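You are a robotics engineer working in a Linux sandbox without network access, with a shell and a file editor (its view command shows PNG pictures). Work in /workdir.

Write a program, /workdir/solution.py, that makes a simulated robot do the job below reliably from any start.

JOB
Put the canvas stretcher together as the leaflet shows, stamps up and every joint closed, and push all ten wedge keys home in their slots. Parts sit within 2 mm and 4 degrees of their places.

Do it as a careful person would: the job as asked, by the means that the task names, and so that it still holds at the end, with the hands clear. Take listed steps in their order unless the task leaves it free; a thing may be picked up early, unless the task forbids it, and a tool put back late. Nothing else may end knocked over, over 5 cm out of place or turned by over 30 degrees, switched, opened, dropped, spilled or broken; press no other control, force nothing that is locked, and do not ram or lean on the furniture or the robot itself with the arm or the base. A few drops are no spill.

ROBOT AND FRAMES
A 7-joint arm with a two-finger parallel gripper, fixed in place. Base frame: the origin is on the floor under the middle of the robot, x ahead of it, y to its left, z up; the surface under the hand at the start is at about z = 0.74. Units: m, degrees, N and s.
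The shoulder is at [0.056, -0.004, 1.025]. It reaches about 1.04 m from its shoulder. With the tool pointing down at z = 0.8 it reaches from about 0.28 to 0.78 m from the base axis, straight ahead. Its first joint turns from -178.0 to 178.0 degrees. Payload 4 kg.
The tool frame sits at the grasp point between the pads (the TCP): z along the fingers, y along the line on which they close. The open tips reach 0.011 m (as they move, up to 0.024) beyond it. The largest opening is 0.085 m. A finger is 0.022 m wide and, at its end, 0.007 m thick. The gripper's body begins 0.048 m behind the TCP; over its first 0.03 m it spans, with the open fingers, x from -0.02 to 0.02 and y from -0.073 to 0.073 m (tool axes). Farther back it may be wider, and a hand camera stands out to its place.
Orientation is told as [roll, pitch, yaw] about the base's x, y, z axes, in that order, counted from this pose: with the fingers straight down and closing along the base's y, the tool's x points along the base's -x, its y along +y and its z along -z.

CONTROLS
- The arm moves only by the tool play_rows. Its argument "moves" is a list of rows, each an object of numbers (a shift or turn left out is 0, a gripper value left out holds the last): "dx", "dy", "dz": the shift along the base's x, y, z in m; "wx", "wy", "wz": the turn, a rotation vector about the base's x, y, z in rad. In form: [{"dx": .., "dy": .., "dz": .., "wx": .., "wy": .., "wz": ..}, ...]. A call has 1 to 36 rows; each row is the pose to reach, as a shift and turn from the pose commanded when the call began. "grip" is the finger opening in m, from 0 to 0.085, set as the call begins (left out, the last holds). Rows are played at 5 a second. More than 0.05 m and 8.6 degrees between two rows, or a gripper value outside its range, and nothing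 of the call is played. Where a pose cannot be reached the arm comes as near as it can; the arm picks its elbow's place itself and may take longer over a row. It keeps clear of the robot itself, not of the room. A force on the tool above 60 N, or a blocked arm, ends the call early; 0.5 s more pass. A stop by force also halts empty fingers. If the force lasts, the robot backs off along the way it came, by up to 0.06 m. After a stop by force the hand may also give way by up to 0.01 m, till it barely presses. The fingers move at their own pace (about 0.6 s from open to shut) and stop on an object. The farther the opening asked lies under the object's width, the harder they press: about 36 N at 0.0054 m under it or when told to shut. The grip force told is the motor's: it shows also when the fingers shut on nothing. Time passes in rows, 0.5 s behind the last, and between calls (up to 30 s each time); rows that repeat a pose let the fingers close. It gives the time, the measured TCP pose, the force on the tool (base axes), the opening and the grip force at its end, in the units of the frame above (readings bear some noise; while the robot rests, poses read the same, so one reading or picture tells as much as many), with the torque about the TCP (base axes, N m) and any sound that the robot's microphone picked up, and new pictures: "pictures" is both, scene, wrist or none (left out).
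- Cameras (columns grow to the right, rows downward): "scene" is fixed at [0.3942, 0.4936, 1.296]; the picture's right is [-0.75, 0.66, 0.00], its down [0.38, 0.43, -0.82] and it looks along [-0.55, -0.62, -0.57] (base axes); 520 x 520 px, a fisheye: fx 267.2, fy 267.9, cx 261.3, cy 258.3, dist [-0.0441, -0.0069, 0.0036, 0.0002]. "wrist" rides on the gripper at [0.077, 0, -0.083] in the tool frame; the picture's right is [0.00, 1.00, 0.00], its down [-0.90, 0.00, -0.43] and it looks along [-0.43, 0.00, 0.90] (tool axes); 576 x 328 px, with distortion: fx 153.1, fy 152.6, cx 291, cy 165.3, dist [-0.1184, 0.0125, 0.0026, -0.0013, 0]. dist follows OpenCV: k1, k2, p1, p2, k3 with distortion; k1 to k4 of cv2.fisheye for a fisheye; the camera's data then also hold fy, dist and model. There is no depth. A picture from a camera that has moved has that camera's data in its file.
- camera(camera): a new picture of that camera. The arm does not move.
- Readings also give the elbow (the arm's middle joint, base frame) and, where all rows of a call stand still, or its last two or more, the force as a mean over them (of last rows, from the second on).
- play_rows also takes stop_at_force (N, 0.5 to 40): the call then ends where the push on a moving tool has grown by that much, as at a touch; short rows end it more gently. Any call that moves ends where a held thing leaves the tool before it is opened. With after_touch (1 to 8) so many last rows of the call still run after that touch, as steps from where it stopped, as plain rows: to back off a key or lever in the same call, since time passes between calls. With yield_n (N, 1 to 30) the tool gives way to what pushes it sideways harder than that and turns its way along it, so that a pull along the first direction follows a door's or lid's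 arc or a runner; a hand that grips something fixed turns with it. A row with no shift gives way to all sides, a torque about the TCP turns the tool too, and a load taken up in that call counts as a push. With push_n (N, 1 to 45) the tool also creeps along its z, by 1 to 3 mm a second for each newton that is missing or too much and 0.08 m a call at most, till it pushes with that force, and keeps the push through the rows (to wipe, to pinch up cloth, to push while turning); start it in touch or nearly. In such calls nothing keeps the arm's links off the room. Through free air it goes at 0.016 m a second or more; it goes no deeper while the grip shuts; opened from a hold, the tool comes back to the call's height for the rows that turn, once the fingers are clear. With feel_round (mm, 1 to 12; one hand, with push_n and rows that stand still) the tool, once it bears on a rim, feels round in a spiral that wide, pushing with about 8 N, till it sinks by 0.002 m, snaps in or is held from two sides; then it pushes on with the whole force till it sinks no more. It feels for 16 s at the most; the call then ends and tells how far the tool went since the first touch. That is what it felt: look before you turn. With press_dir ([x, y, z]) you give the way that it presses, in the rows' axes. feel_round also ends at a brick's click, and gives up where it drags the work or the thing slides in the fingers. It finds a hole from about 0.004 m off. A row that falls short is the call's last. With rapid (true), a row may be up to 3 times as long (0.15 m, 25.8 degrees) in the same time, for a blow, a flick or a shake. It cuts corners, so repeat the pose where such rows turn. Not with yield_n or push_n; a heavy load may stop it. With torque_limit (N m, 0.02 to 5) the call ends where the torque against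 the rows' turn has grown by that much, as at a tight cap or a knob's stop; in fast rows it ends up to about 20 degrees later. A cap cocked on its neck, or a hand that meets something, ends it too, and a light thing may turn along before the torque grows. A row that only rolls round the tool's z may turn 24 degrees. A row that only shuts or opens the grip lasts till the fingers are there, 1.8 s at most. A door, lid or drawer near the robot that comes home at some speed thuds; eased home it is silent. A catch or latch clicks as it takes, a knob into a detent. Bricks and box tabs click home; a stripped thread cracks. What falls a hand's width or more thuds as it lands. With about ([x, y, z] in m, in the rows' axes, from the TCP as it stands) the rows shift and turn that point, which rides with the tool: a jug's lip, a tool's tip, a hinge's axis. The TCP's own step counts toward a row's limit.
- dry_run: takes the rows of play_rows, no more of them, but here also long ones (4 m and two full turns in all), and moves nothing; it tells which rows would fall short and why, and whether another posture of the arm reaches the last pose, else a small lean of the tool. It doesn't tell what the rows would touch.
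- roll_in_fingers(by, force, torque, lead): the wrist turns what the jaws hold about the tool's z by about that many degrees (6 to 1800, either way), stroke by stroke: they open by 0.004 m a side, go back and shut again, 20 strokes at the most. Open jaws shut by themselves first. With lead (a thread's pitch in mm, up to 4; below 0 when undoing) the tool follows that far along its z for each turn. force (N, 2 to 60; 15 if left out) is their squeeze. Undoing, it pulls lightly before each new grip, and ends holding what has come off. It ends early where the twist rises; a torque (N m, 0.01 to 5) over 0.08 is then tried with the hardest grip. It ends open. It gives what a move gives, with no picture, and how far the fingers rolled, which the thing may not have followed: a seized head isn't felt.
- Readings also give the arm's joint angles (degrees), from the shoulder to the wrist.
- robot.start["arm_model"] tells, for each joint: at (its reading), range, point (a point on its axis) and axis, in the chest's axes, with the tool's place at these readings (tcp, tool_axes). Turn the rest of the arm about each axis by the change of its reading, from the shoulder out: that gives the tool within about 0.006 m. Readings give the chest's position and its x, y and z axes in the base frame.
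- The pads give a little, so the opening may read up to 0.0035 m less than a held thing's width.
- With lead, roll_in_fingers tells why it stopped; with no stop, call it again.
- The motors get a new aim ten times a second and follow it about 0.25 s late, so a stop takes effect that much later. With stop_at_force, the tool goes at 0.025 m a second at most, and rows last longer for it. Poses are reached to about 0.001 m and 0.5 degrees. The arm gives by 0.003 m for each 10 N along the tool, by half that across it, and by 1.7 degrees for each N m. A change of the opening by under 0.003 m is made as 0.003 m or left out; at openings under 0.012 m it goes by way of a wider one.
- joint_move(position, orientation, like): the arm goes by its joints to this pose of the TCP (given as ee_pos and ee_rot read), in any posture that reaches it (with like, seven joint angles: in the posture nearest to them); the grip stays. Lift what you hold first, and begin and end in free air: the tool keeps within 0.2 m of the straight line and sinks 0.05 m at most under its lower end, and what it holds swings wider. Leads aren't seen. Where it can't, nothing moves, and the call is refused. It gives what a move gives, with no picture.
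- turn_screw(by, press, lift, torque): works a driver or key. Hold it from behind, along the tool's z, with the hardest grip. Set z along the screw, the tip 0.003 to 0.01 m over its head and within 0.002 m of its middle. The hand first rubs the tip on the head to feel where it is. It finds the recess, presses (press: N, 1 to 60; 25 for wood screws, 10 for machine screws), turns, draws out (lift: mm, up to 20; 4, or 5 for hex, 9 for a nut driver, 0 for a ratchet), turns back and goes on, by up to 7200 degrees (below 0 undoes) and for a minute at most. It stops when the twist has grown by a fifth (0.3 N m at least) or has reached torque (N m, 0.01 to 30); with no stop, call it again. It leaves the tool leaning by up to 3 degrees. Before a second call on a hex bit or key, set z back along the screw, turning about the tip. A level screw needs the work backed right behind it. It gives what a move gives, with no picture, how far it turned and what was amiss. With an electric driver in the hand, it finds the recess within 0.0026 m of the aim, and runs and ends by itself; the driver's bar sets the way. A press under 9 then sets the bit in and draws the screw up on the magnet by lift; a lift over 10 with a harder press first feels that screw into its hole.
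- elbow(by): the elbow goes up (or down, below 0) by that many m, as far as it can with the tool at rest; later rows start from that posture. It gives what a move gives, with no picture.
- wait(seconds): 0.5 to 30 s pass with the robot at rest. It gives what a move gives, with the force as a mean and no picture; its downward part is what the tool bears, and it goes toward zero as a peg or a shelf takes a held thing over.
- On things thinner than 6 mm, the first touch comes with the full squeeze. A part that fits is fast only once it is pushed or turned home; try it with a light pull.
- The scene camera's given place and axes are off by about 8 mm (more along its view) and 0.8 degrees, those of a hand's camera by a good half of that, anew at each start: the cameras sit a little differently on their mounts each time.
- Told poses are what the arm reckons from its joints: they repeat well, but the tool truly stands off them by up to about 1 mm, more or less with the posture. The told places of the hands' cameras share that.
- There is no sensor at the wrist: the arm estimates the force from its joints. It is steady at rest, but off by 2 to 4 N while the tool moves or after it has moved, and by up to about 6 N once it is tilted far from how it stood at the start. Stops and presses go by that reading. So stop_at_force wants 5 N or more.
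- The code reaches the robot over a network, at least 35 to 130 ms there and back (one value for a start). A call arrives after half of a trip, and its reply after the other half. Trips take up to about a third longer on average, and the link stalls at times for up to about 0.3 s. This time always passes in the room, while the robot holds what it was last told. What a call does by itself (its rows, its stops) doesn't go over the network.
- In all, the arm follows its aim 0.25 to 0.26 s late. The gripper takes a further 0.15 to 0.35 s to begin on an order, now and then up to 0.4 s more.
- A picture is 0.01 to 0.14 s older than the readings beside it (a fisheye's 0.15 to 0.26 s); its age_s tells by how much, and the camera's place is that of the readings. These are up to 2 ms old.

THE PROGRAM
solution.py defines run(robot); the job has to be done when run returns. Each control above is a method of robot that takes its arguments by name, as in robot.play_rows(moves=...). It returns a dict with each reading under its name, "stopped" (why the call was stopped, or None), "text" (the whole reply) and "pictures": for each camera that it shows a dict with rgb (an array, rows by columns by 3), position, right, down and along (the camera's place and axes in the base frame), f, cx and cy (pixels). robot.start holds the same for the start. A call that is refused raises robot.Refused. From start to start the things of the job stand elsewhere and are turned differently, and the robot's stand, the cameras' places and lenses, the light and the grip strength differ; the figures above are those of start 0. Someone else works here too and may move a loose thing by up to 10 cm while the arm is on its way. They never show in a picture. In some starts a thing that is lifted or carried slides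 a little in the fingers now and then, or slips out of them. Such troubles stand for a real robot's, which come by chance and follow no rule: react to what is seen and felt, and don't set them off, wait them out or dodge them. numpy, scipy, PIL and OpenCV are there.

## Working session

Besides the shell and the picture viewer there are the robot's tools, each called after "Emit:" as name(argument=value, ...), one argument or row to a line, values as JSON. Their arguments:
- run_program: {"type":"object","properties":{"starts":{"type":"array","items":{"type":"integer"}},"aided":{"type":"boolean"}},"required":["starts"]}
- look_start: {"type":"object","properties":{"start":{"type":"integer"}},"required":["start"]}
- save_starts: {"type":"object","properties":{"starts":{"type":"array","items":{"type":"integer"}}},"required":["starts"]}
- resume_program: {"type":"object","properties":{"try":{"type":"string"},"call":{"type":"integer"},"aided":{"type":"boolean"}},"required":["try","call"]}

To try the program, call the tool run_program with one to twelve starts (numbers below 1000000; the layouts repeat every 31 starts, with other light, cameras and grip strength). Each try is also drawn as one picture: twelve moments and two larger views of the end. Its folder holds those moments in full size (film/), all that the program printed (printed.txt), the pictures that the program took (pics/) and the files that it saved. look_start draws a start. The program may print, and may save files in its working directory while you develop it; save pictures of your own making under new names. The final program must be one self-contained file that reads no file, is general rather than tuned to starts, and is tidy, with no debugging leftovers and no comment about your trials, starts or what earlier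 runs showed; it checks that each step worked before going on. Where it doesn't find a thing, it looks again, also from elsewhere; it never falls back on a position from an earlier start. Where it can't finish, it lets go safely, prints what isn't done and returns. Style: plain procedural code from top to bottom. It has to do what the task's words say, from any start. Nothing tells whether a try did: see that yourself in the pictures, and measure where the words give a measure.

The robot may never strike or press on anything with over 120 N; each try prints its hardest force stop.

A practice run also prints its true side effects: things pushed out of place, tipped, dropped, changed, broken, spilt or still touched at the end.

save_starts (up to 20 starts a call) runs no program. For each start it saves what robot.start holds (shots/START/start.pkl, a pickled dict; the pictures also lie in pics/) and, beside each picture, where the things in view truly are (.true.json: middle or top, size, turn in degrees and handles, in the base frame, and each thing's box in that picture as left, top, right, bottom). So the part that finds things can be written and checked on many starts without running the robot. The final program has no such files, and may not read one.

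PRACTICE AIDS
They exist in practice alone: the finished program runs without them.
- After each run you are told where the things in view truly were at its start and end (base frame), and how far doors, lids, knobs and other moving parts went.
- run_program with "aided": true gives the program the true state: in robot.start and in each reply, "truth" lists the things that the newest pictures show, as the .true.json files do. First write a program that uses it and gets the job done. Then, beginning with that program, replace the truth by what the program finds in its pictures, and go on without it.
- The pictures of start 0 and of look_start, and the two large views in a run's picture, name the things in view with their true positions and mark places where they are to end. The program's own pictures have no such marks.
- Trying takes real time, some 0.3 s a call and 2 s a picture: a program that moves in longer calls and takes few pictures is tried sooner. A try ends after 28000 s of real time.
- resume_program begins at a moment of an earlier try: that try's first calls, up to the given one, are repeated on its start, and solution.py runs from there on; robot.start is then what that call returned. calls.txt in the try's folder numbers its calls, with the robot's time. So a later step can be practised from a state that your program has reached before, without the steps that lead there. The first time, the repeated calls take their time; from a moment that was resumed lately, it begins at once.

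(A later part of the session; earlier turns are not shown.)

```bash
cd /workdir && cat src/a_head.py src/c_motion.py
```

```text
"""Put the canvas stretcher together in the corner of the fence and push its ten keys home.

A pose in the table's plane is (x, y, angle in rad). The bench frame has its origin in the
fence's inner corner, x along the fence's long arm and y away from the robot. A bar's own x runs
along it and its slots open to its -y side; a key's own x points to its tip.
"""
import cv2
import numpy as np
from scipy.ndimage import map_coordinates
from scipy.optimize import least_squares
from scipy.spatial.transform import Rotation

TABLE, FENCE_TOP, BAR_TOP, TENON_TOP, REST_TOP = 0.740, 0.750, 0.760, 0.753, 0.7487
TABLE_X, TABLE_Y = (-0.52, 0.87), (-0.365, 0.32)
FENCE_LONG, FENCE_SHORT, FENCE_WIDTH = 0.320, 0.210, 0.024
LENGTH = {'long': 0.350, 'short': 0.240, 'cross': 0.196, 'key': 0.048}
WIDTH = {'long': 0.040, 'short': 0.040, 'cross': 0.030, 'key': 0.022}
BODY, ARROW = 0.160, -0.0133
KEY_TIP, KEY_THICK, KEY_DEPTH, KEY_GRIP, KEY_RELEASE = 0.012, 0.005, 0.0203, 0.015, 0.026
REST, CARRY, PLAIN = (0.024, 0.052), 0.797, (0.0, 0.0, -KEY_GRIP)
CARRYING_OFFSETS = (0, 0.02, -0.02, 0.04, -0.04, 0.06, -0.06)
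FENCED = ('far', 'left')
QUARTER = np.pi / 2
PLACES = {'far': (0.175, -0.02, 0.0), 'left': (0.02, -0.12, QUARTER), 'right': (0.33, -0.12, -QUARTER),
          'middle': (0.175, -0.12, QUARTER), 'near': (0.175, -0.22, np.pi)}
LOWER, UPPER = 0.0040, 0.0110
SLOTS = [('far', -0.107, LOWER), ('far', 0.043, LOWER), ('far', 0.107, LOWER),
         ('near', -0.107, LOWER), ('near', 0.043, LOWER), ('near', 0.107, LOWER),
         ('left', -0.052, UPPER), ('left', 0.052, UPPER), ('right', -0.052, UPPER), ('right', 0.052, UPPER)]

SHOULDER = np.array([0.058, 0.0, 1.025])
UPPER_ARM, FOREARM, HAND = 0.4208, 0.3143, 0.3095
CAMERA = np.array([0.077, 0.0, -0.083])
DOWN = np.diag([1.0, -1.0, -1.0])
UP = np.array([0.0, 0.0, 1.0])

BRIGHT = np.array([0.0, 1.0, 0.0])
ORANGE = np.array([2.0, 0.0, -1.0])
BLUISH = np.array([-1.0, 0.0, 1.0])
REDDISH = np.array([1.0, -1.0, 0.0])
YELLOWISH = np.array([0.0, 2.0, -1.0])

now = {}
world = {}


# ---------------------------------------------------------------- plane geometry

def wrap(angle):
    return (angle + np.pi) % (2 * np.pi) - np.pi


def unit(angle):
    return np.array([np.cos(angle), np.sin(angle), 0.0])


def apart(a, b):
    return np.hypot(a[0] - b[0], a[1] - b[1])


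def put(pose, points):
    """Points given in a pose's own frame, in the outer frame. A third coordinate stays as it is."""
    points = np.array(points, float)
    c, s = np.cos(pose[2]), np.sin(pose[2])
    x, y = points[..., 0].copy(), points[..., 1].copy()
    points[..., 0], points[..., 1] = pose[0] + c * x - s * y, pose[1] + s * x + c * y
    return points


def compose(pose, inner):
    return np.array([*put(pose, inner[:2]), wrap(pose[2] + inner[2])])


def inverse(pose):
    return np.array([*put((0, 0, -pose[2]), (-pose[0], -pose[1])), -pose[2]])


def relative(frame, pose):
    return compose(inverse(frame), pose)


def on_bench(pose):
    return compose(world['bench'], pose)


def box_distance(pose, length, width, points):
    """Distance of points from a rectangle, below zero inside it."""
    d = np.abs(put(inverse(pose), points)[..., :2]) - (length / 2, width / 2)
    return np.linalg.norm(np.maximum(d, 0), axis=-1) + np.minimum(d.max(-1), 0)


def part_distance(part, points):
    return box_distance(part['pose'], LENGTH[part['kind']], WIDTH[part['kind']], points)


def other_bars(bar):
    return [other for other in world['bars'] + list(world['placed'].values()) if other is not bar]


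def fence_arms():
    w = FENCE_WIDTH
    return [(on_bench(((FENCE_LONG - w) / 2, w / 2, 0)), FENCE_LONG + w, w), (on_bench((-w / 2, -FENCE_SHORT / 2, 0)), w, FENCE_SHORT)]


def fence_distance(points):
    return np.min([box_distance(*arm, points) for arm in fence_arms()], 0)


def spine(kind, pose):
    """Points along a part's middle line."""
    x = np.linspace(-1, 1, 15) * (LENGTH[kind] - WIDTH[kind] / 2) / 2
    return put(pose, np.stack([x, 0 * x], -1))


def patch(pose, length, width):
    """Points all over a rectangle."""
    return put(pose, [(x, y) for x in np.linspace(-length, length, 2 + int(length / 0.008)) / 2
                      for y in np.linspace(-width, width, 2 + int(width / 0.008)) / 2])


def mouth(slot):
    """The middle of a slot's mouth, facing into the slot."""
    return compose(world['placed'][slot[0]]['pose'], (slot[1], -0.02, QUARTER))


def home_pose(slot):
    return compose(mouth(slot), (KEY_DEPTH - LENGTH['key'] / 2, 0, 0))


def fixtures():
    """What stays where it is, as (pose, length, width, height of the top)."""
    return ([(bar['pose'], LENGTH[bar['kind']], WIDTH[bar['kind']], BAR_TOP) for bar in world['placed'].values()]
            + [(*arm, FENCE_TOP) for arm in fence_arms()] + [(rest, *REST, REST_TOP) for rest in world['rests']]
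            + [(home_pose(slot), LENGTH['key'], WIDTH['key'], TABLE + slot[2] + KEY_THICK) for slot in world['filled']])


def floor_under(pose):
    return max([TABLE] + [top for *box, top in fixtures() if box_distance(*box, pose[:2]) < 0])


def room_for(part, points, floor):
    """Distance of points from all but this part that stands higher than a floor."""
    loose = [(p['pose'], LENGTH[p['kind']], WIDTH[p['kind']], floor_under(p['pose']) + KEY_THICK if p['kind'] == 'key' else BAR_TOP)
             for p in world['bars'] + world['keys'] if p is not part]
    return np.min([box_distance(*box, points) for *box, top in fixtures() + loose if top > floor + 0.001]
                  + [np.ones(len(points))], 0)


def obstacle_distance(points, bar):
    """Distance of points from the other bars and from the keys and their rests."""
    bars = [part_distance(other, points) for other in other_bars(bar)]
    keys = [box_distance(key['pose'], 0.048, 0.046, points) for key in world['keys']]
    rests = [box_distance(pose, *REST, points) for pose in world['rests']]
    return np.min(bars + keys + rests + [np.ones(np.shape(points)[:-1])], 0)


# ---------------------------------------------------------------- the arm

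def tcp():
    return np.array(now['ee_pos'], float)


def tool():
    return Rotation.from_euler('xyz', now['ee_rot'], degrees=True).as_matrix() @ np.diag([-1.0, 1.0, -1.0])


def orient(heading, lean=(0.0, 0.0)):
    """Tool axes with the camera's side at this heading and the fingers leaning (forward, left)."""
    return (Rotation.from_rotvec([0, 0, heading]) * Rotation.from_rotvec([lean[1], -lean[0], 0])).as_matrix() @ DOWN


def heading_and_lean(axes):
    turn = Rotation.from_matrix(axes @ DOWN)
    heading = wrap(2 * np.arctan2(*turn.as_quat()[2:]))
    swing = (Rotation.from_rotvec([0, 0, -heading]) * turn).as_rotvec()
    return heading, np.array([-swing[1], swing[0]])


def azimuth(point):
    return np.arctan2(point[1] - SHOULDER[1], point[0] - SHOULDER[0])


def wrist_azimuth(point, axes):
    return azimuth(point - HAND * axes[:, 2])


def radius(point):
    return np.hypot(point[0] - SHOULDER[0], point[1] - SHOULDER[1])


def finger_reach(opening):
    """How far the fingertips stand beyond the TCP."""
    return np.sqrt(0.056 ** 2 - (opening / 2 - 0.006) ** 2) - 0.0329


def strain(point, axes):
    """Zero for an easy pose. From about 1 on it is out of reach, awkward or too near the leaflet."""
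    wrist = point - HAND * axes[:, 2]
    arm = wrist - SHOULDER
    span = np.linalg.norm(arm)
    total = max(0, span - 0.70) / 0.026 + max(0, 0.28 - span) / 0.028 + max(0, 0.22 - radius(wrist)) / 0.04
    span = np.clip(span, 0.2, 0.73)
    slope = np.arctan2(arm[2], radius(wrist)) - np.arccos((span ** 2 + FOREARM ** 2 - UPPER_ARM ** 2) / (2 * span * FOREARM))
    out = unit(azimuth(wrist))
    bend = axes[:, 2] @ (np.sin(slope) * out - np.cos(slope) * UP)
    sideways = abs(axes[:, 2] @ np.cross(UP, out))
    total += max(0, 0.25 - (np.hypot(bend, sideways) if bend > 0 else sideways + 2 * bend)) / 0.15
    if 'leaflet' in world:
        left, right, front = world['leaflet']
        hand = np.array([(0.095, 0.04, -0.075), (0.095, -0.04, -0.075), (0, 0.065, -0.05), (0, -0.065, -0.05),
                         (0, 0.05, -0.2), (0, -0.05, -0.2), (0.05, 0, -0.2)]) @ axes.T + point
        x, y, z = put(inverse(world['bench']), hand).T
        gap = np.max([left - x, x - right, front + 0.45 * (z - TABLE) - y, z - TABLE - 0.27], 0).min()
        total += max(0, 0.015 - gap) / 0.015
    return total


def play(robot, shifts, turns=None, **options):
    turns = np.zeros((len(shifts), 3)) if turns is None else turns
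    rows = [dict(zip(('dx', 'dy', 'dz', 'wx', 'wy', 'wz'), map(float, [*d, *w]))) for d, w in zip(shifts, turns)]
    now.update(robot.play_rows(moves=rows, **options))
    if now['stopped'] and 'stop_at_force' not in options:
        print('  stopped:', now['stopped'])


def shift(robot, by, axes=None, step=0.03, **options):
    """Move in a straight line, and turn a little to the given axes. Tells how far the tool really went."""
    before = tcp()
    turn = np.zeros(3) if axes is None else Rotation.from_matrix(axes @ tool().T).as_rotvec()
    count = int(np.clip(np.ceil(max(np.linalg.norm(by) / step, np.linalg.norm(turn) / 0.08)), 1, 36))
    share = np.arange(1, count + 1)[:, None] / count
    play(robot, share * by, share * turn, **options)
    return tcp() - before


def move(robot, point, axes=None, **options):
    shift(robot, point - tcp(), axes, **options)


def settle(robot, point, axes, within=0.0006):
    for _ in range(3):
        if np.linalg.norm(point - tcp()) < within and Rotation.from_matrix(axes @ tool().T).magnitude() < 0.009:
            return
        move(robot, point, axes)


def grip(robot, opening):
    play(robot, np.zeros((4, 3)), grip=float(opening))


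def feel(robot, by, force=5, step=0.008):
    """Move slowly until something resists. Tells whether it did."""
    shift(robot, by, step=step, stop_at_force=force)
    return bool(now['stopped'])


def route(start, end, clear_of):
    """Points of a way from start to end that stays clear_of in front of the fence and off the robot."""
    corners = [start, end]
    if 'bench' in world:
        a, b = put(inverse(world['bench']), corners)
        if apart(a, b) > 0.12 or clear_of > 0.1:
            corners = [start, *put(world['bench'], [(p[0], min(p[1], -clear_of), p[2]) for p in (a, b)]), end]
    return np.array(corners if len(corners) == 4 else [start, start, end, end])


def way(start, end, joint, clear_of, speed, about):
    """Poses (TCP, tool axes) from one to another, for this angle of the last joint. All turning is done on the middle leg.

    The route is that of the point about, given in the tool's axes."""
    (heading, lean), (end_heading, end_lean) = heading_and_lean(start[1]), heading_and_lean(end[1])
    swing = wrap(wrist_azimuth(*end) - wrist_azimuth(*start))
    turn = min((wrap(end_heading - heading) + k * 2 * np.pi for k in (0, -1, 1)),
               key=lambda t: max(abs(joint + t - swing), 3.3) + 0.01 * abs(t))
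    corners = route(start[0] + start[1] @ about, end[0] + end[1] @ about, clear_of if abs(turn) > 0.1 else min(clear_of, 0.1))
    nearest = min(radius(corners[0]), radius(corners[3]), 0.33)
    poses = []
    for leg in range(3):
        a, b = corners[leg], corners[leg + 1]
        size = np.linalg.norm(b - a) / speed
        if leg == 1:
            size += max(0.01, np.hypot(turn, np.linalg.norm(end_lean - lean)) / (3.1 * speed) - 0.5 * size)
        for t in np.linspace(0, 1, int(np.ceil(size)) + 1)[1:]:
            done = (0, t, 1)[leg]
            r = orient(heading + turn * done, lean + (end_lean - lean) * done)
            p = a + (b - a) * t
            p = p + unit(azimuth(p)) * max(0, nearest - radius(p))
            poses.append((p - r @ about, r))
    return poses


def strain_on_the_way(start, end, clear_of=0.06, about=np.zeros(3)):
    joint = wrap(heading_and_lean(start[1])[0] - wrist_azimuth(*start))
    return max(strain(*pose) for pose in way(start, end, joint, clear_of, 0.08, about))


def travel(robot, point, axes, clear_of=0.06, speed=0.044, about=np.zeros(3), **options):
    """A long move above the things on the table. Tells whether the hand got there."""
    origin = last = (tcp(), tool())
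    rows = []
    for p, r in way(origin, (point, axes), np.radians(now['joint angles'][6]), clear_of, speed, about):
        delta = Rotation.from_matrix(r @ last[1].T).as_rotvec()
        count = int(max(1, np.ceil(np.linalg.norm(p - last[0]) / 0.048), np.ceil(np.linalg.norm(delta) / 0.145)))
        rows += [(last[0] + (p - last[0]) * i / count, Rotation.from_rotvec(delta * i / count).as_matrix() @ last[1])
                 for i in range(1, count + 1)]
        last = (p, r)
    while rows:
        count = 1
        while count < min(36, len(rows)) and Rotation.from_matrix(rows[count][1] @ origin[1].T).magnitude() < 3.0:
            count += 1
        chunk, rows = rows[:count], rows[count:]
        play(robot, [p - origin[0] for p, _ in chunk],
             [Rotation.from_matrix(r @ origin[1].T).as_rotvec() for _, r in chunk], **options)
        origin = chunk[-1]
        if now['stopped']:
            return False
        if np.linalg.norm(origin[0] - tcp()) > 0.01 or Rotation.from_matrix(origin[1] @ tool().T).magnitude() > 0.08:
            print('  the arm has fallen short')
            return False
    return True


def straighten(robot, point, axes):
    """Go by the joints to a high pose, with the elbow up and the wrist not wound round."""
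    angles = Rotation.from_matrix(axes @ np.diag([-1.0, 1.0, -1.0])).as_euler('xyz', degrees=True)
    try:
        now.update(robot.joint_move(position=[float(x) for x in point], orientation=[float(x) for x in angles],
                                    like=[float(np.degrees(azimuth(point))), 15, 0, 90, 0, 75, 0]))
    except robot.Refused:
        travel(robot, point, axes)


def rise(robot, height=0.815):
    if tcp()[2] < height - 0.002:
        shift(robot, UP * (height - tcp()[2]))


def push(robot, point, heading, tip_height, start, distance, force):
    """Push at a point with the edge of the shut fingers, from start before it to distance past it at most."""
    direction = unit(heading)
    options = []
    for turn in (0, np.pi):
        for forward in (0, 0.1, -0.1, 0.2, -0.2):
            axes = orient(heading + turn, (forward, 0))
            tips = np.array([*point[:2], tip_height + 0.011 * abs(forward)]) - direction * (0.011 + start)
            place = tips - finger_reach(0) * axes[:, 2]
            options.append((2 * abs(forward) + strain(place, axes) + wound(place, heading + turn), place, axes))
    _, place, axes = min(options, key=lambda option: option[0])
    rise(robot)
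    if not travel(robot, place + UP * (0.805 - place[2]), axes, grip=0.0):
        return recover(robot)
    move(robot, place + UP * (BAR_TOP + 0.005 - tip_height), axes)
    if not feel(robot, place - tcp(), 6):
        feel(robot, direction * (start + distance), force, 0.0015)
        shift(robot, -direction * 0.004)
    rise(robot)


def fingertip_poses(spot, heading):
    """Ways to put the shut fingertips on a spot, as (cost, TCP, tool axes)."""
    options = []
    for lean in (0, 0.15, 0.3, 0.45, 0.6):
        axes = orient(heading, (lean, 0))
        place = spot - axes @ (-0.011 * (lean > 0), 0, finger_reach(0))
        options.append((2 * lean + 2 * strain(place, axes) + wound(place, heading), place, axes))
    return options


def draw_clear(robot, part, outline, lengths):
    """With the fingertips on a part, draw it to where it has the most room."""
    def openness(way):
        rooms = [np.minimum(0.025, room_for(part, outline + share * way[:2], TABLE)) for share in (0.25, 0.5, 0.75, 1)]
        return (sum(room.min() + room.mean() for room in rooms) / 2 - np.linalg.norm(way) / 10
                - max(0, radius(part['pose'] + way) - 0.7) / 2 + on_table(outline + way[:2]).mean())
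    way = max((length * unit(angle) for length in lengths for angle in np.radians(np.arange(0, 360, 15))), key=openness)
    print(f'  drawing the {"key" if part["kind"] == "key" else "bar"} into the open')
    shift(robot, way, step=0.005, push_n=7, press_dir=[0, 0, -1])
    shift(robot, UP * 0.06)
    part['pose'] = part['pose'] + way


def picture(robot):
    return make_view(robot.camera(camera='wrist')['pictures']['wrist'])


def look_at(robot, point, height, headings):
    """Take a picture of a point from about that height, with the camera's side near one of the headings if it can.

    The camera is held a little askew, because an edge along a row of pixels cannot be measured finely."""
    options = []
    for extra, heading in [(0.02 * i, h + 0.1) for i, h in enumerate(headings)] + [(0.8, azimuth(point))]:
        for forward in (0, 0.15, 0.3, 0.45, 0.6, -0.15):
            for up in (0, 0.04, 0.08):
                axes = orient(heading, (forward, 0))
                place = np.array([*point[:2], BAR_TOP]) - axes[:, 2] * (height + up) - axes @ CAMERA
                cost = extra + 2 * abs(forward) + 4 * up + 2 * strain(place, axes) + wound(place, heading)
                options.append((cost + 50 * max(0, 0.812 - place[2]), place, axes))
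    _, place, axes = min(options, key=lambda option: option[0])
    rise(robot)
    if wrist_flipped() or not travel(robot, place, axes) or wrist_flipped():
        recover(robot)
        travel(robot, place, axes)
    return picture(robot)


def wound(point, heading):
    """A small cost for a heading that winds the wrist to near its end."""
    return 0.3 * max(0, abs(wrap(heading - azimuth(point))) - 1.6)


def wrist_flipped():
    return abs(now['joint angles'][4]) > 95


def recover(robot):
    """Get back into an easy posture high over the table."""
    rise(robot, 0.9)
    heading = np.clip(wrap(azimuth(tcp()) - world['bench'][2] - QUARTER), -0.8, 0.8) + world['bench'][2] + QUARTER
    straighten(robot, np.array([SHOULDER[0], SHOULDER[1], 1.0]) + 0.42 * unit(heading), orient(heading))
```

```bash
cd /workdir && sed -n 1,350p src/d_job.py
```

```text
# ---------------------------------------------------------------- where things are

def high_view(robot, heading, distance, lean):
    straighten(robot, np.array([SHOULDER[0], SHOULDER[1], 1.07]) + distance * unit(heading), orient(heading, (lean, 0)))
    return picture(robot)


def search_fence(robot):
    views = []
    for distance, lean in ((0.42, 0.2), (0.48, 0.35)):
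        for pair in ((-30, 15), (55, -70), (-110, 100)):
            views += [high_view(robot, np.radians(heading), distance, lean) for heading in pair]
            if note_fence(views, 0.45):
                return
    raise RuntimeError('the fence was not found')


def survey(robot):
    """Pictures of the whole table."""
    rise(robot, 0.9)
    ahead = world['bench'][2] + QUARTER
    views = [high_view(robot, ahead + np.radians(side), 0.32, 0.0) for side in (-60, -20, 20, 60)]
    views += [high_view(robot, ahead + np.radians(side), 0.53, 0.33) for side in (50, 17, -17, -50)]
    return views + [look_at(robot, on_bench((0.175, -0.125, 0)), 0.3, [ahead])] if world['filled'] else views


def take_stock(views):
    """Note the loose bars and keys that the pictures of the whole table show."""
    middle, size = on_bench((np.mean(TABLE_X), np.mean(TABLE_Y), 0)), (1.45, 0.75)
    placed = list(world['placed'].values())
    bars = [bar for bar in find_bars(views, middle, size)
            if all(part_distance(p, spine(bar['kind'], bar['pose'])).min() > 0 for p in placed)]
    world['bars'] = []
    for kind, count in (('long', 2), ('short', 2), ('cross', 1)):
        count -= sum(p['kind'] == kind for p in placed)
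        world['bars'] += [dict(bar, mishaps=0) for bar in bars if bar['kind'] == kind][:count]
    keys = [key for key in find_keys(views, middle, size, 0.002, REST_TOP + KEY_THICK, world['filled']) if key['score'] > 0.4]
    keys.sort(key=lambda key: times_in_vain(key) - key['score'])
    world['keys'] = keys[:len(SLOTS) - len(world['filled'])]
    return len(world['bars']) + len(placed) == len(PLACES) and len(world['keys']) + len(world['filled']) == len(SLOTS)


def calibrate(robot, far_views):
    """Find the hand camera's true place by looking at the bars from several places and sides."""
    centre = on_bench((0.175, -0.15, 0))
    for bar in sorted(world['bars'], key=lambda b: apart(b['pose'], centre)):
        ahead = azimuth(bar['pose'])
        views = [look_at(robot, bar['pose'] + aside * unit(ahead + np.radians(turn) + QUARTER), height, [ahead + np.radians(turn)])
                 for turn, height, aside in ((-125, 0.16, 0.05), (-75, 0.26, -0.05), (-25, 0.16, 0.06),
                                             (25, 0.26, -0.06), (75, 0.16, 0.05), (125, 0.22, -0.05))]
        world['mount'] = np.zeros(7)
        count, error = fit_mount(far_views + views, [dict(b) for b in world['bars'] if b['score'] > 0.5])
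        if count > 800 and error < 0.3 and np.abs(world['mount'][3:6]).max() < 0.035:
            return
    raise RuntimeError('the hand camera could not be calibrated')


def see_fence(robot):
    """Measure the fence from above, by those of its edges that no bar lies against."""
    view = look_at(robot, on_bench(PLACES['far']), 0.24, [world['bench'][2] + QUARTER])
    shape = fence_edges()
    for reaches in ((10, 6), (4, 2)):
        clear = np.min([part_distance(bar, put(world['bench'], shape[:, :2])) for bar in world['bars']], 0) > 0.013
        pose, share = fit([view], world['bench'], shape[clear], BLUISH, reaches, oblique=1)
        if share > 0.4:
            world['bench'] = pose


def see_bar(robot, bar):
    """Look at a loose bar from above and note its pose and its slotted side. Follows it if it has been moved."""
    kind = bar['kind']
    low = height = {'long': 0.24, 'short': 0.2, 'cross': 0.2}[kind]
    for attempt in range(5):
        pose = bar['pose']
        view = look_at(robot, pose, height, [pose[2] + QUARTER, pose[2] - QUARTER])
        found = [b for b in find_bars([view], pose, (LENGTH[kind] + 0.3, 0.45)) if b['kind'] == kind and b['score'] > 0.5
                 and all((part_distance(other, spine(kind, b['pose'])) < 0).mean() < 0.5 for other in other_bars(bar))]
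        if not found:
            if height > low:
                return False
            height = 0.4
            continue
        seen = min(found, key=lambda b: apart(b['pose'], pose))['pose']
        seen, share = fit([view], seen, bar_edges(kind), BRIGHT)
        side = stamp_side(view, seen) if kind != 'cross' else np.cos(seen[2] - pose[2])
        bar['pose'] = compose(seen, (0, 0, np.pi * (side < 0)))
        close = apart(seen, pose) < 0.025 and abs(np.sin(seen[2] - pose[2])) < 0.2 and (height <= low or attempt > 2)
        if close and share > 0.5 and (abs(side) > 0.12 or kind == 'cross'):
            return True
        height = low - 0.01 * attempt
    return False


def spot_bar(robot, bar):
    """Find a bar roughly that may lie on or against other things, and note the bars it has pushed aside."""
    for height in (0.36, 0.28):
        pose = bar['pose']
        view = look_at(robot, pose, height, [pose[2] + QUARTER, pose[2] - QUARTER])
        seen, score, _ = cover_stray_wood(view, bar)
        if score < 0.03:
            return False
        bar['pose'] = seen
        for other in world['bars']:
            if other is not bar and apart(other['pose'], pose) < 0.25:
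                seen, score, before = cover_stray_wood(view, other)
                if before < 0.1 and score > before + 0.4:
                    other['pose'] = seen
    return True


def search_bar(robot, bar):
    """Search the whole table for a bar that is gone, and note where the others are as well."""
    old = world['bars']
    take_stock(survey(robot))
    found, world['bars'] = world['bars'], old
    for known in sorted(old, key=lambda b: b is bar):
        same = [b for b in found if b['kind'] == known['kind'] and (known is bar or apart(b['pose'], known['pose']) < 0.12)]
        if same:
            seen = min(same, key=lambda b: apart(b['pose'], known['pose']))
            found = [b for b in found if b is not seen]
            known['pose'] = compose(seen['pose'], (0, 0, np.pi * (np.cos(seen['pose'][2] - known['pose'][2]) < 0)))


# ---------------------------------------------------------------- carrying bars

def hold_pose(pose, hold):
    """TCP and tool axes that hold a part of this pose. A hold is (offset, turn, lean, opening, tip height)."""
    offset, turn, lean, opening, height = hold
    axes = orient(pose[2] + turn, lean)
    height += 0.011 * abs(axes[2, 0]) + opening / 2 * abs(axes[2, 1])
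    middle = (height + max(height, BAR_TOP)) / 2
    tips = put(pose, (offset, 0, middle)) + axes[:, 2] * (height - middle) / axes[2, 2]
    return tips - finger_reach(opening) * axes[:, 2], axes


def bar_middle(pose, hold):
    """Where the middle of a held bar is, level with the TCP, in the tool's axes."""
    point, axes = hold_pose(pose, hold)
    return axes.T @ (np.array([*pose[:2], point[2]]) - point)


def swinging_room(bar):
    return LENGTH[bar['kind']] / 2 + 0.005


def choose_hold(bar, poses, height, offsets, rolls=(0.0,), turns=(0.0, np.pi)):
    """The easiest way to hold a bar from one pose to another, with room for the fingers at the first, as (cost, strain, hold)."""
    width = WIDTH[bar['kind']]
    fingers = np.array([(x, side * (width / 2 + y)) for x in (-0.011, 0, 0.011) for y in (0.004, 0.012) for side in (-1, 1)])
    options = []
    for rank, offset in enumerate(offsets):
        points = put(poses[0], fingers + (offset, 0))
        tips = height if fence_distance(points).min() > 0.004 else max(height, FENCE_TOP + 0.0025)
        base = 0.08 * rank + 20 * (tips - height) + 400 * max(0, 0.003 - obstacle_distance(points, bar).min())
        for turn in turns:
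            for forward in (0, 0.12, 0.24, 0.36, 0.48, 0.6, -0.12, -0.24):
                for left in rolls:
                    hold = (offset, turn, (forward, left), width, tips)
                    places = [hold_pose(pose, hold) for pose in poses]
                    worst = max(strain(p + UP * up, axes) for p, axes in places for up in (0, 0.035))
                    cost = (base + 1.5 * abs(forward) + 5 * abs(left) + 1.5 * worst + 10 * max(0, worst - 0.9)
                            + max(wound(p, pose[2] + turn) for (p, _), pose in zip(places, poses)))
                    options.append((cost, worst, hold))
    best = (np.inf, np.inf, None)
    for cost, worst, hold in sorted(options, key=lambda option: option[0]):
        if cost >= best[0]:
            break
        ends = [(p + UP * 0.04, axes) for p, axes in (hold_pose(pose, hold) for pose in poses)]
        between = strain_on_the_way(*ends, swinging_room(bar), bar_middle(poses[0], hold)) - 0.3
        best = min(best, (cost + 10 * max(0, between - max(worst, 0.9)), max(worst, between), hold), key=lambda option: option[0])
    return best


def still_there(robot, bar):
    """Check from right above a bar that its edges are where they were."""
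    view, shape = picture(robot), bar_edges(bar['kind'])
    shape = shape[in_sight(view, project(view, put(bar['pose'], shape[:, :3])))]
    if len(shape) < 10:
        return True
    pose, share = fit([view], bar['pose'], shape, BRIGHT, (5, 3))
    return share > 0.35 and abs(relative(bar['pose'], pose)[1]) < 0.003


def grasp_bar(robot, bar, hold):
    """Go down on a bar and shut the fingers. Tells whether they hold it."""
    point, axes = hold_pose(bar['pose'], hold)
    width = hold[3]
    down = axes[:, 2] / -axes[2, 2]
    opening = width + 0.011 + 0.03 * abs(hold[2][1])
    if not travel(robot, point - down * (0.805 - point[2]), axes, grip=float(opening)):
        recover(robot)
    elif not still_there(robot, bar):
        print('  the bar has been moved')
    else:
        move(robot, point - down * (BAR_TOP + 0.005 - hold[4]), axes)
        if not feel(robot, point - tcp(), 7):
            grip(robot, 0)
            if -0.004 < now['opening'] - width < 0.002 + 0.02 * abs(hold[2][1]):
                bar['mishaps'] = 0
                return True
        print('  the bar is not between the fingers')
        let_go(robot, opening)
    bar['mishaps'] += 1
    return False


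def let_go(robot, opening):
    grip(robot, opening)
    axes = tool()
    shift(robot, axes[:, 2] / axes[2, 2] * 0.03)
    rise(robot)


def holding(width):
    return now['opening'] > width - 0.005


def empty():
    return now['opening'] < 0.002


def carry_bar(robot, bar, goal, hold):
    """Lift the held bar, carry it low over the others and lay it down. Tells whether it got there."""
    width, start, opening = hold[3], bar['pose'], now['opening'] + 0.011 + 0.03 * abs(hold[2][1])
    point, axes = hold_pose(goal, hold)
    about = bar_middle(goal, hold)
    shift(robot, UP * 0.04, step=0.015)
    arrived = holding(width) and travel(robot, point + UP * 0.04, axes, swinging_room(bar), 0.03, about)
    if arrived and holding(width):
        move(robot, point + UP * 0.024, axes)
    if arrived and holding(width):
        arrived = not feel(robot, UP * (TABLE - 0.031 - hold[4])) or tcp()[2] < point[2] + 0.009
    if not holding(width):
        print('  the bar has slipped out')
        bar['pose'] = np.array([*(tcp() + tool() @ about)[:2], heading_and_lean(tool())[0] - hold[1]])
    elif not arrived:
        print('  the bar cannot be laid down there')
        point, axes = hold_pose(start, hold)
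        move(robot, np.array([*tcp()[:2], point[2] + 0.04]))
        travel(robot, point + UP * 0.04, axes, swinging_room(bar), 0.03, about)
        feel(robot, -UP * 0.05)
        let_go(robot, opening)
        search_bar(robot, bar)
    else:
        bar.update(pose=np.array(goal, float), mishaps=0)
        let_go(robot, opening)
        return True
    bar['mishaps'] += 1
    rise(robot, 0.85)
    return False


def carrying_hold(bar, goal, height=TABLE + 0.003, offsets=CARRYING_OFFSETS):
    offsets = [offset for offset in offsets if abs(offset) < LENGTH[bar['kind']] / 4.5]
    best = choose_hold(bar, [bar['pose'], goal], height, offsets)
    if best[1] > 0.9:
        best = choose_hold(bar, [bar['pose'], goal], height, offsets, (0, 0.1, -0.1, 0.2, -0.2, 0.3, -0.3))
    return best


def free_places(bar, heading):
    """Poses where a bar is out of the way and easy to reach, the best first. With a heading, it is to point about that way."""
    kind = bar['kind']
    heading, weight = (bar['pose'][2], 0.05) if heading is None else (heading, 0.5)
    grid = np.stack(np.meshgrid(np.arange(*TABLE_X, 0.015), np.arange(*TABLE_Y, 0.015)), -1).reshape(-1, 2)
    centres = put(world['bench'], grid)
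    distance = np.linalg.norm(centres - SHOULDER[:2], axis=1)
    centres, distance = centres[(distance > 0.31) & (distance < 0.68)], distance[(distance > 0.31) & (distance < 0.68)]
    left, right, front = world['leaflet']
    found = []
    for angle in heading + np.radians(np.arange(-90, 90, 15)):
        points = centres[:, None] + spine(kind, (0, 0, angle))
        x, y = np.moveaxis(put(inverse(world['bench']), points), -1, 0)
        room = np.min([obstacle_distance(points, bar), fence_distance(points),
                       box_distance(on_bench((0.178, -0.14, 0)), 0.37, 0.32, points),
                       np.max([left - x, x - right, front - y], 0) - 0.03,
                       x - TABLE_X[0], TABLE_X[1] - x, y - TABLE_Y[0] + 0.005], 0).min(1) - WIDTH[kind] / 2
        cost = (np.linalg.norm(centres - bar['pose'][:2], axis=1) + weight * abs(angle - heading)
                + 25 * np.maximum(0, 0.035 - room) + 2 * np.maximum(0, distance - 0.6))
        found += [(cost[i], np.array([*centres[i], angle])) for i in np.argsort(cost)[:4] if room[i] > 0.012]
    return [pose for _, pose in sorted(found, key=lambda f: f[0])]


def way_aside(bar, heading=None, **grip_options):
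    """A free place for a bar and the hold to carry it there with."""
    options = []
    for goal in free_places(bar, heading)[:16]:
        options.append((*carrying_hold(bar, goal, **grip_options), goal))
        if options[-1][1] < 0.9:
            break
    if not options:
        raise RuntimeError(f'there is no room to lay a {bar["kind"]} bar aside')
    _, _, hold, goal = min(options, key=lambda option: option[1])
    return goal, hold


def lies_free(bar):
    """Whether a bar lies on nothing else and leaves room for the fingers."""
    length, width = LENGTH[bar['kind']], WIDTH[bar['kind']]
    fingers = [patch(compose(bar['pose'], (offset, 0, 0)), 0.022, width + 0.024) for offset in CARRYING_OFFSETS[:5]]
    return (room_for(bar, patch(bar['pose'], length - 0.006, width - 0.006), TABLE).min() > 0
            and max(obstacle_distance(points, bar).min() for points in fingers) > 0.003)


def feel_top(robot, bar):
    """Put the shut fingertips on the middle of a bar. Tells how high that is."""
    spot = np.array([*bar['pose'][:2], BAR_TOP])
    _, place, axes = min((option for turn in range(4) for option in fingertip_poses(spot, bar['pose'][2] + turn * QUARTER)),
                         key=lambda option: option[0])
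    rise(robot, 0.85)
    if not travel(robot, place + UP * 0.06, axes, grip=0.0):
        recover(robot)
        return TABLE
    feel(robot, -UP * 0.07, 5)
    return BAR_TOP + tcp()[2] - place[2]


def grope_bar(robot, bar, hold, top):
    """Go down by feel, with the fingers wide, on a bar whose place is known only roughly. Tells whether they hold it."""
    point, axes = hold_pose(bar['pose'], hold)
    down = axes[:, 2] / -axes[2, 2]
    width, opening = hold[3], hold[3] + 0.024
    rise(robot, top + 0.05)
    travel(robot, point - down * (top + 0.025 - hold[4]), axes, grip=opening)
    if feel(robot, point - tcp(), 6):
        shift(robot, UP * 0.006)
    grip(robot, 0)
    if -0.004 < now['opening'] - width < 0.008:
        return True
    let_go(robot, opening)
    return False


def free_bar(robot, bar):
    """Lift a bar off what it has fallen on or, if the fingers can't get at it, draw it away. Tells whether it was there."""
    length, width = LENGTH[bar['kind']], WIDTH[bar['kind']]
    top = feel_top(robot, bar)
    on_another = any(part_distance(other, bar['pose'][:2]) < 0 for other in other_bars(bar))
    if top < BAR_TOP + (0.006 if on_another else -0.005):
        rise(robot, 0.85)
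        return False
    strip = patch(bar['pose'], 0.03, width + 0.044)
    floor = min(level for level in (TABLE, FENCE_TOP, REST_TOP + KEY_THICK, BAR_TOP) if room_for(bar, strip, level).min() > 0)
    tips = max(floor + 0.0025, top - 0.03)
    if top > tips + 0.005:
        goal, hold = way_aside(bar, height=tips, offsets=(0,))
        if grope_bar(robot, bar, hold, top):
            print('  lifting the bar off what it lies on')
```

```bash
cd /workdir && sed -n 351,700p src/d_job.py
```

```text
            carry_bar(robot, bar, goal, hold)
            return True
        feel_top(robot, bar)
    draw_clear(robot, bar, patch(bar['pose'], length, width), (0.035, 0.06))
    bar['mishaps'] = 1
    return True


def track_bar(robot, bar):
    """Find a loose bar wherever it has got to, and see to it that it lies flat and free."""
    for attempt in range(9):
        spotted = (attempt or bar['mishaps']) and spot_bar(robot, bar)
        rough = bar['pose']
        if not spotted or lies_free(bar) and bar['mishaps'] < 3:
            if see_bar(robot, bar):
                return
            bar['pose'] = rough
        if (attempt or bar['mishaps']) and not (spotted and free_bar(robot, bar)):
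            search_bar(robot, bar)
    raise RuntimeError(f'a {bar["kind"]} bar was not found lying flat')


def park(robot, bar, heading=None):
    """Lay a bar aside, within easy reach."""
    for _ in range(6):
        track_bar(robot, bar)
        goal, hold = way_aside(bar, heading)
        print(f'laying a {bar["kind"]} bar aside')
        if grasp_bar(robot, bar, hold) and carry_bar(robot, bar, goal, hold):
            return
    raise RuntimeError(f'a {bar["kind"]} bar could not be laid aside')


def ready_pose(name):
    """Where a bar is laid before it is slid into its place, in the bench frame."""
    return np.array(PLACES[name]) + {'far': (0.022, -0.02, 0), 'left': (0.02, -0.055, 0), 'right': (0.003, -0.055, 0),
                                     'middle': (0.002, -0.035, 0), 'near': (0.002, -0.053, 0)}[name]


def in_the_way(bar, name):
    lane = np.vstack([spine(bar['kind'], on_bench(pose)) for pose in (PLACES[name], ready_pose(name))])
    return [other for other in world['bars']
            if other is not bar and part_distance(other, lane).min() < WIDTH[bar['kind']] / 2 + 0.017]


def bring(robot, bar, name):
    """Get a bar to lie ready in front of its place, the right way round. An awkward carry is split in two."""
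    ready, turned = on_bench(ready_pose(name)), False
    for _ in range(10):
        if bar['mishaps'] and in_the_way(bar, name):
            track_bar(robot, bar)
        for other in in_the_way(bar, name):
            park(robot, other)
        track_bar(robot, bar)
        if bar['kind'] == 'cross' and np.cos(bar['pose'][2] - ready[2]) < 0:
            bar['pose'] = compose(bar['pose'], (0, 0, np.pi))
        x, y, angle = relative(world['bench'], bar['pose']) - ready_pose(name)
        if name == 'far' and np.hypot(x, y) < 0.05 and abs(wrap(angle)) < 0.1:
            return
        if abs(x) < 0.012 and -0.02 < y < 0.008 and abs(wrap(angle)) < 0.06:
            return
        goals = [ready] + [compose(ready, (0, 0, np.pi))] * (bar['kind'] == 'cross')
        _, worst, hold, goal = min(((*carrying_hold(bar, goal), goal) for goal in goals), key=lambda option: option[0])
        awkward = worst > 0.9 or hold[2][1]
        if awkward and not turned and radius(bar['pose']) < 0.68 and abs(wrap(goal[2] - bar['pose'][2])) > 0.6:
            park(robot, bar, goal[2])
            turned = True
        elif worst > 0.9 and radius(bar['pose']) > 0.68 or hold[2][1]:
            park(robot, bar)
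        elif grasp_bar(robot, bar, hold):
            carry_bar(robot, bar, goal, hold)
    raise RuntimeError(f'the {name} bar could not be laid ready')


# ---------------------------------------------------------------- joining bars

def bench_axes():
    return unit(world['bench'][2]), unit(world['bench'][2] + QUARTER)


def bench_x(point):
    return put(inverse(world['bench']), point[:2])[0]


def bench_y(point):
    return put(inverse(world['bench']), point[:2])[1]


def held_point(local):
    return tcp() + tool() @ local


def take_for_sliding(robot, bar, name, offsets, height):
    """Grip a bar that lies ready and square it with the bench.

    Returns the tool axes to keep, and the bar's middle in the tool's axes."""
    goal = on_bench(PLACES[name])
    hold = choose_hold(bar, [bar['pose'], goal], height, offsets, turns=(0.0,) if name == 'middle' else (0.0, np.pi))[2]
    if not grasp_bar(robot, bar, hold):
        return None, None
    middle = tool().T @ (np.array([*bar['pose'][:2], TABLE + 0.01]) - tcp()) * (1, 0, 1)
    axes = hold_pose(goal, hold)[1]
    shift(robot, held_point(middle) - tcp() - axes @ middle - UP * 0.001, axes)
    return axes, middle


def slide_to(robot, local, axes, x, y, step=0.01):
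    """Slide the held bar on the table until a point of it is at (x, y) of the bench."""
    right, ahead = bench_axes()
    point = tcp() + axes @ local
    shift(robot, right * (x - bench_x(point)) + ahead * (y - bench_y(point)), axes, step)


def press(robot, direction, distance, force=7):
    """Slide the held bar until it meets something, and bear on the table again."""
    for _ in range(4):
        before = tcp()
        if not feel(robot, direction * distance, force):
            return False
        gone = (tcp() - before) @ direction
        distance = max(0.008, distance - gone)
        shift(robot, -UP * 0.0008)
        if gone < 0.0012:
            break
    return True


def note_placed(bar, name, pose):
    world['bars'] = [b for b in world['bars'] if b is not bar]
    bar['pose'] = pose
    world['placed'][name] = bar


def in_the_corner(bar, slack=0.0):
    x, y, angle = relative(on_bench(PLACES['far']), bar['pose'])
    return max(abs(x - 0.001) - 0.001, abs(y), 0.2 * abs(angle)) < 0.003 + slack


def lay_first_bar(robot, bar):
    """Slide the first long bar into the fence's corner, leaving a little play at its end."""
    right, ahead = bench_axes()
    for _ in range(4):
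        bring(robot, bar, 'far')
        axes, middle = take_for_sliding(robot, bar, 'far', (0, 0.03, -0.03, 0.06, -0.06), FENCE_TOP + 0.0025)
        if axes is None:
            continue
        slide_to(robot, middle, axes, 0.178, -0.023)
        press(robot, -right, 0.012)
        shift(robot, right * 0.002)
        press(robot, ahead, 0.012)
        let_go(robot, 0.05)
        track_bar(robot, bar)
        if in_the_corner(bar):
            print('first long bar: in the corner')
            return note_placed(bar, 'far', bar['pose'])
    raise RuntimeError('the first long bar is not in the corner')


def see_placed(view, name, sides='both', ends=False):
    bar = world['placed'][name]
    pose = bar['pose'] if name == 'far' else sweep(view, bar['pose'], bar_edges(bar['kind'], 'both', False))
    pose, share = fit([view], pose, bar_edges(bar['kind'], sides, ends), BRIGHT, (8, 5, 3, 2) if ends else (5, 3, 2))
    if share > 0.25:
        bar['pose'] = pose if ends else compose(pose, (relative(pose, bar['pose'])[0], 0, 0))
    return share > 0.25


def joint_x(name):
    """Where a bar meets the first long bar, along the bench. The short bars are kept a little outward until the frame is closed."""
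    return bench_x(world['placed']['far']['pose']) + PLACES[name][0] - 0.175 + {'left': -0.001, 'right': 0.001, 'middle': 0}[name]


def find_way_in(robot, local, axes, x, face, step=0.0007):
    """Slide a point of the held bar through the mouth of a joint at (x, face), trying to both sides of x."""
    right, ahead = bench_axes()
    for side in (0, 1, -1, 0, 2, -2, 1, -1, 3, -3, 4, -4):
        lane = x + side * step
        slide_to(robot, local, axes, lane, face - 0.007)
        lag = 0.0
        while lag < 0.003:
            point = held_point(local)
            if bench_y(point) > face + 0.004:
                return True
            free = bench_y(point) < face - 0.0005
            lag += 0.002 - shift(robot, ahead * 0.002 + right * (lane - bench_x(point)) * free, axes if free else None) @ ahead
        print(f'  the tenon missed at {1000 * (lane - x):.1f} mm')
        face = 0.5 * (face + bench_y(held_point(local)))
        shift(robot, -ahead * lag)
    return False


def join_bar(robot, bar, name):
    """Slide a short bar or the crossbar into the first long bar."""
    ahead = bench_axes()[1]
    length, far = LENGTH[bar['kind']], world['placed']['far']
    for _ in range(5):
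        bring(robot, bar, name)
        seen = see_placed(look_at(robot, far['pose'], 0.19, [world['bench'][2] + QUARTER]), 'far', ends=True)
        if len(world['placed']) == 1 and not (seen and in_the_corner(far, 0.003)):
            print('the first long bar has left the corner')
            world['bars'].append(world['placed'].pop('far'))
            lay_first_bar(robot, far)
            continue
        face = bench_y(far['pose']) - 0.02
        forward = np.sign(unit(bar['pose'][2]) @ ahead)
        offsets = (0.04, 0.02) if name == 'middle' else (0, 0.02 * forward, -0.02 * forward)
        axes, middle = take_for_sliding(robot, bar, name, offsets, FENCE_TOP + 0.0025 if name == 'left' else TABLE + 0.003)
        if axes is None:
            continue
        tip = middle + axes.T @ ahead * length / 2
        entered = find_way_in(robot, tip, axes, joint_x(name), face)
        if entered:
            press(robot, ahead, (length - BODY) / 2 + 0.004)
        gap = face - BODY / 2 - bench_y(held_point(middle))
        print(f'{name} bar: {1000 * gap:.1f} mm short of its place')
        if entered and -0.008 < gap < 0.0025:
            pose = np.array([*held_point(middle)[:2], on_bench(PLACES[name])[2]])
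            let_go(robot, WIDTH[bar['kind']] + 0.01)
            return note_placed(bar, name, pose)
        slide_to(robot, tip, axes, bench_x(held_point(tip)), face - 0.015)
        slide_to(robot, middle, axes, *ready_pose(name)[:2])
        bar['pose'] = np.array([*held_point(middle)[:2], bar['pose'][2]])
        let_go(robot, WIDTH[bar['kind']] + 0.01)
    raise RuntimeError(f'the {name} bar would not go into the long bar')


def near_end_x(name):
    bar = world['placed'][name]
    ends = put(bar['pose'], [(end * LENGTH[bar['kind']] / 2, 0) for end in (-1, 1)])
    return bench_x(min(ends, key=bench_y))


def line_up_tenons(robot):
    """See where the three free tenons lie, and nudge back those that have been knocked aside. Returns the last picture."""
    heading = world['bench'][2]
    for attempt in range(6):
        view = look_at(robot, on_bench((0.177, -0.2, 0)), 0.22, [heading + QUARTER, heading - QUARTER])
        errors = {}
        for name in ('left', 'right', 'middle'):
            see_placed(view, name, 'both' if name == 'middle' else 'outer')
            errors[name] = near_end_x(name) - joint_x(name)
        name = max(errors, key=lambda name: abs(errors[name]))
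        if abs(errors[name]) < 0.0035 or attempt == 5:
            return view
        print(f'the free end of the {name} bar is {1000 * errors[name]:.1f} mm out of line')
        bar, side = world['placed'][name], np.sign(errors[name])
        x = (bench_x(bar['pose']) + near_end_x(name)) / 2 + side * WIDTH[bar['kind']] / 2
        push(robot, on_bench((x, -0.18, 0)), heading + np.pi * (side > 0), TABLE + 0.004, 0.008, 0.75 * abs(errors[name]), 7)


def pass_the_fence(robot, middle, axes, home):
    """Press the held second long bar home, far enough to the right for its end to pass the fence's end. Tells whether it is."""
    lane = max(bench_x(held_point(middle)), PLACES['near'][0] + 0.001)
    for aside in (0, 0.0015, 0.003):
        slide_to(robot, middle, axes, lane + aside, home - 0.0135)
        press(robot, bench_axes()[1], 0.02)
        gap = home - bench_y(held_point(middle))
        print(f'second long bar: {1000 * gap:.1f} mm short of its place')
        if gap < 0.003:
            return gap > -0.008
    return False


def close_frame(robot, bar):
    """Slide the second long bar onto the three tenons."""
    for _ in range(5):
        bring(robot, bar, 'near')
        bar['pose'] = fit([line_up_tenons(robot)], bar['pose'], bar_edges('long'), BRIGHT)[0]
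        left_x, middle_x, right_x = [near_end_x(name) for name in ('left', 'middle', 'right')]
        home = bench_y(world['placed']['far']['pose']) - 0.2
        axes, middle = take_for_sliding(robot, bar, 'near', (-0.045, 0.045, -0.07, 0.07), TABLE + 0.003)
        if axes is None:
            continue
        entered = find_way_in(robot, middle, axes, (left_x + right_x) / 2, home - 0.04, 0.001)
        entered = entered and find_way_in(robot, middle, axes, middle_x, home - 0.018)
        if entered and pass_the_fence(robot, middle, axes, home):
            pose = np.array([*held_point(middle)[:2], on_bench(PLACES['near'])[2]])
            let_go(robot, 0.05)
            return note_placed(bar, 'near', pose)
        slide_to(robot, middle, axes, bench_x(held_point(middle)), ready_pose('near')[1])
        bar['pose'] = np.array([*held_point(middle)[:2], bar['pose'][2]])
        let_go(robot, 0.05)
    raise RuntimeError('the second long bar would not go onto the tenons')


def frame_pose():
    """The outer corner of the frame, by the first long bar."""
    return compose(world['placed']['far']['pose'], inverse(PLACES['far']))


def frame_error():
    """How far the worst bar stands off its place, reckoned from the first one. The outer bars cannot lie too far in."""
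    worst = 0.0
    for name, bar in world['placed'].items():
        x, y, angle = relative(compose(frame_pose(), PLACES[name]), bar['pose'])
        along, across = abs(x) * (bar['kind'] == 'long'), abs(y) if name == 'middle' else y
        worst = max(worst, along, across + abs(angle) * (LENGTH[bar['kind']] / 2 - 0.02))
    return worst


def see_frame(robot):
    """Measure the five bars from above. Tells whether all were seen."""
    view = look_at(robot, on_bench((0.175, -0.125, 0)), 0.27, [world['bench'][2] + QUARTER])
    seen = [see_placed(view, name, 'both' if name == 'middle' else 'outer', name in ('far', 'near')) for name in PLACES]
    for name in ('left', 'right', 'middle'):
        bar = world['placed'][name]
        bar['pose'] = compose(bar['pose'], (relative(bar['pose'], compose(frame_pose(), PLACES[name]))[0], 0, 0))
    return all(seen)


def tighten(robot):
    """Push the frame together against the fence until every joint is closed."""
    ahead = world['bench'][2] + QUARTER
    for attempt in range(4):
        if frame_error() > 0.003:
            see_frame(robot)
        for name in ('near', 'right', 'near'):
            point = put(world['placed'][name]['pose'], (0, 0.02))
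            push(robot, point, ahead if name == 'near' else ahead + QUARTER, TABLE + 0.004, 0.01, 0.025, 10)
        seen = see_frame(robot)
        print(f'frame: the worst bar is {1000 * frame_error():.1f} mm from its place')
        if seen and frame_error() < 0.0015 + 0.0003 * attempt:
            return
    raise RuntimeError('the joints would not close')


def build_frame(robot):
    def effort(bar, name):
        x, y, angle = relative(on_bench(PLACES[name]), bar['pose'])
        return np.hypot(x, y) + 0.1 * abs(np.sin(angle)) + len(in_the_way(bar, name))

    def loose(kind):
        return [bar for bar in world['bars'] if bar['kind'] == kind]

    lay_first_bar(robot, min(loose('long'), key=lambda bar: effort(bar, 'far')))
    while loose('short'):
        join_bar(robot, *min(((bar, name) for bar in loose('short') for name in ('left', 'right')
                              if name not in world['placed']), key=lambda choice: effort(*choice)))
    join_bar(robot, loose('cross')[0], 'middle')
    close_frame(robot, loose('long')[0])
    tighten(robot)
```

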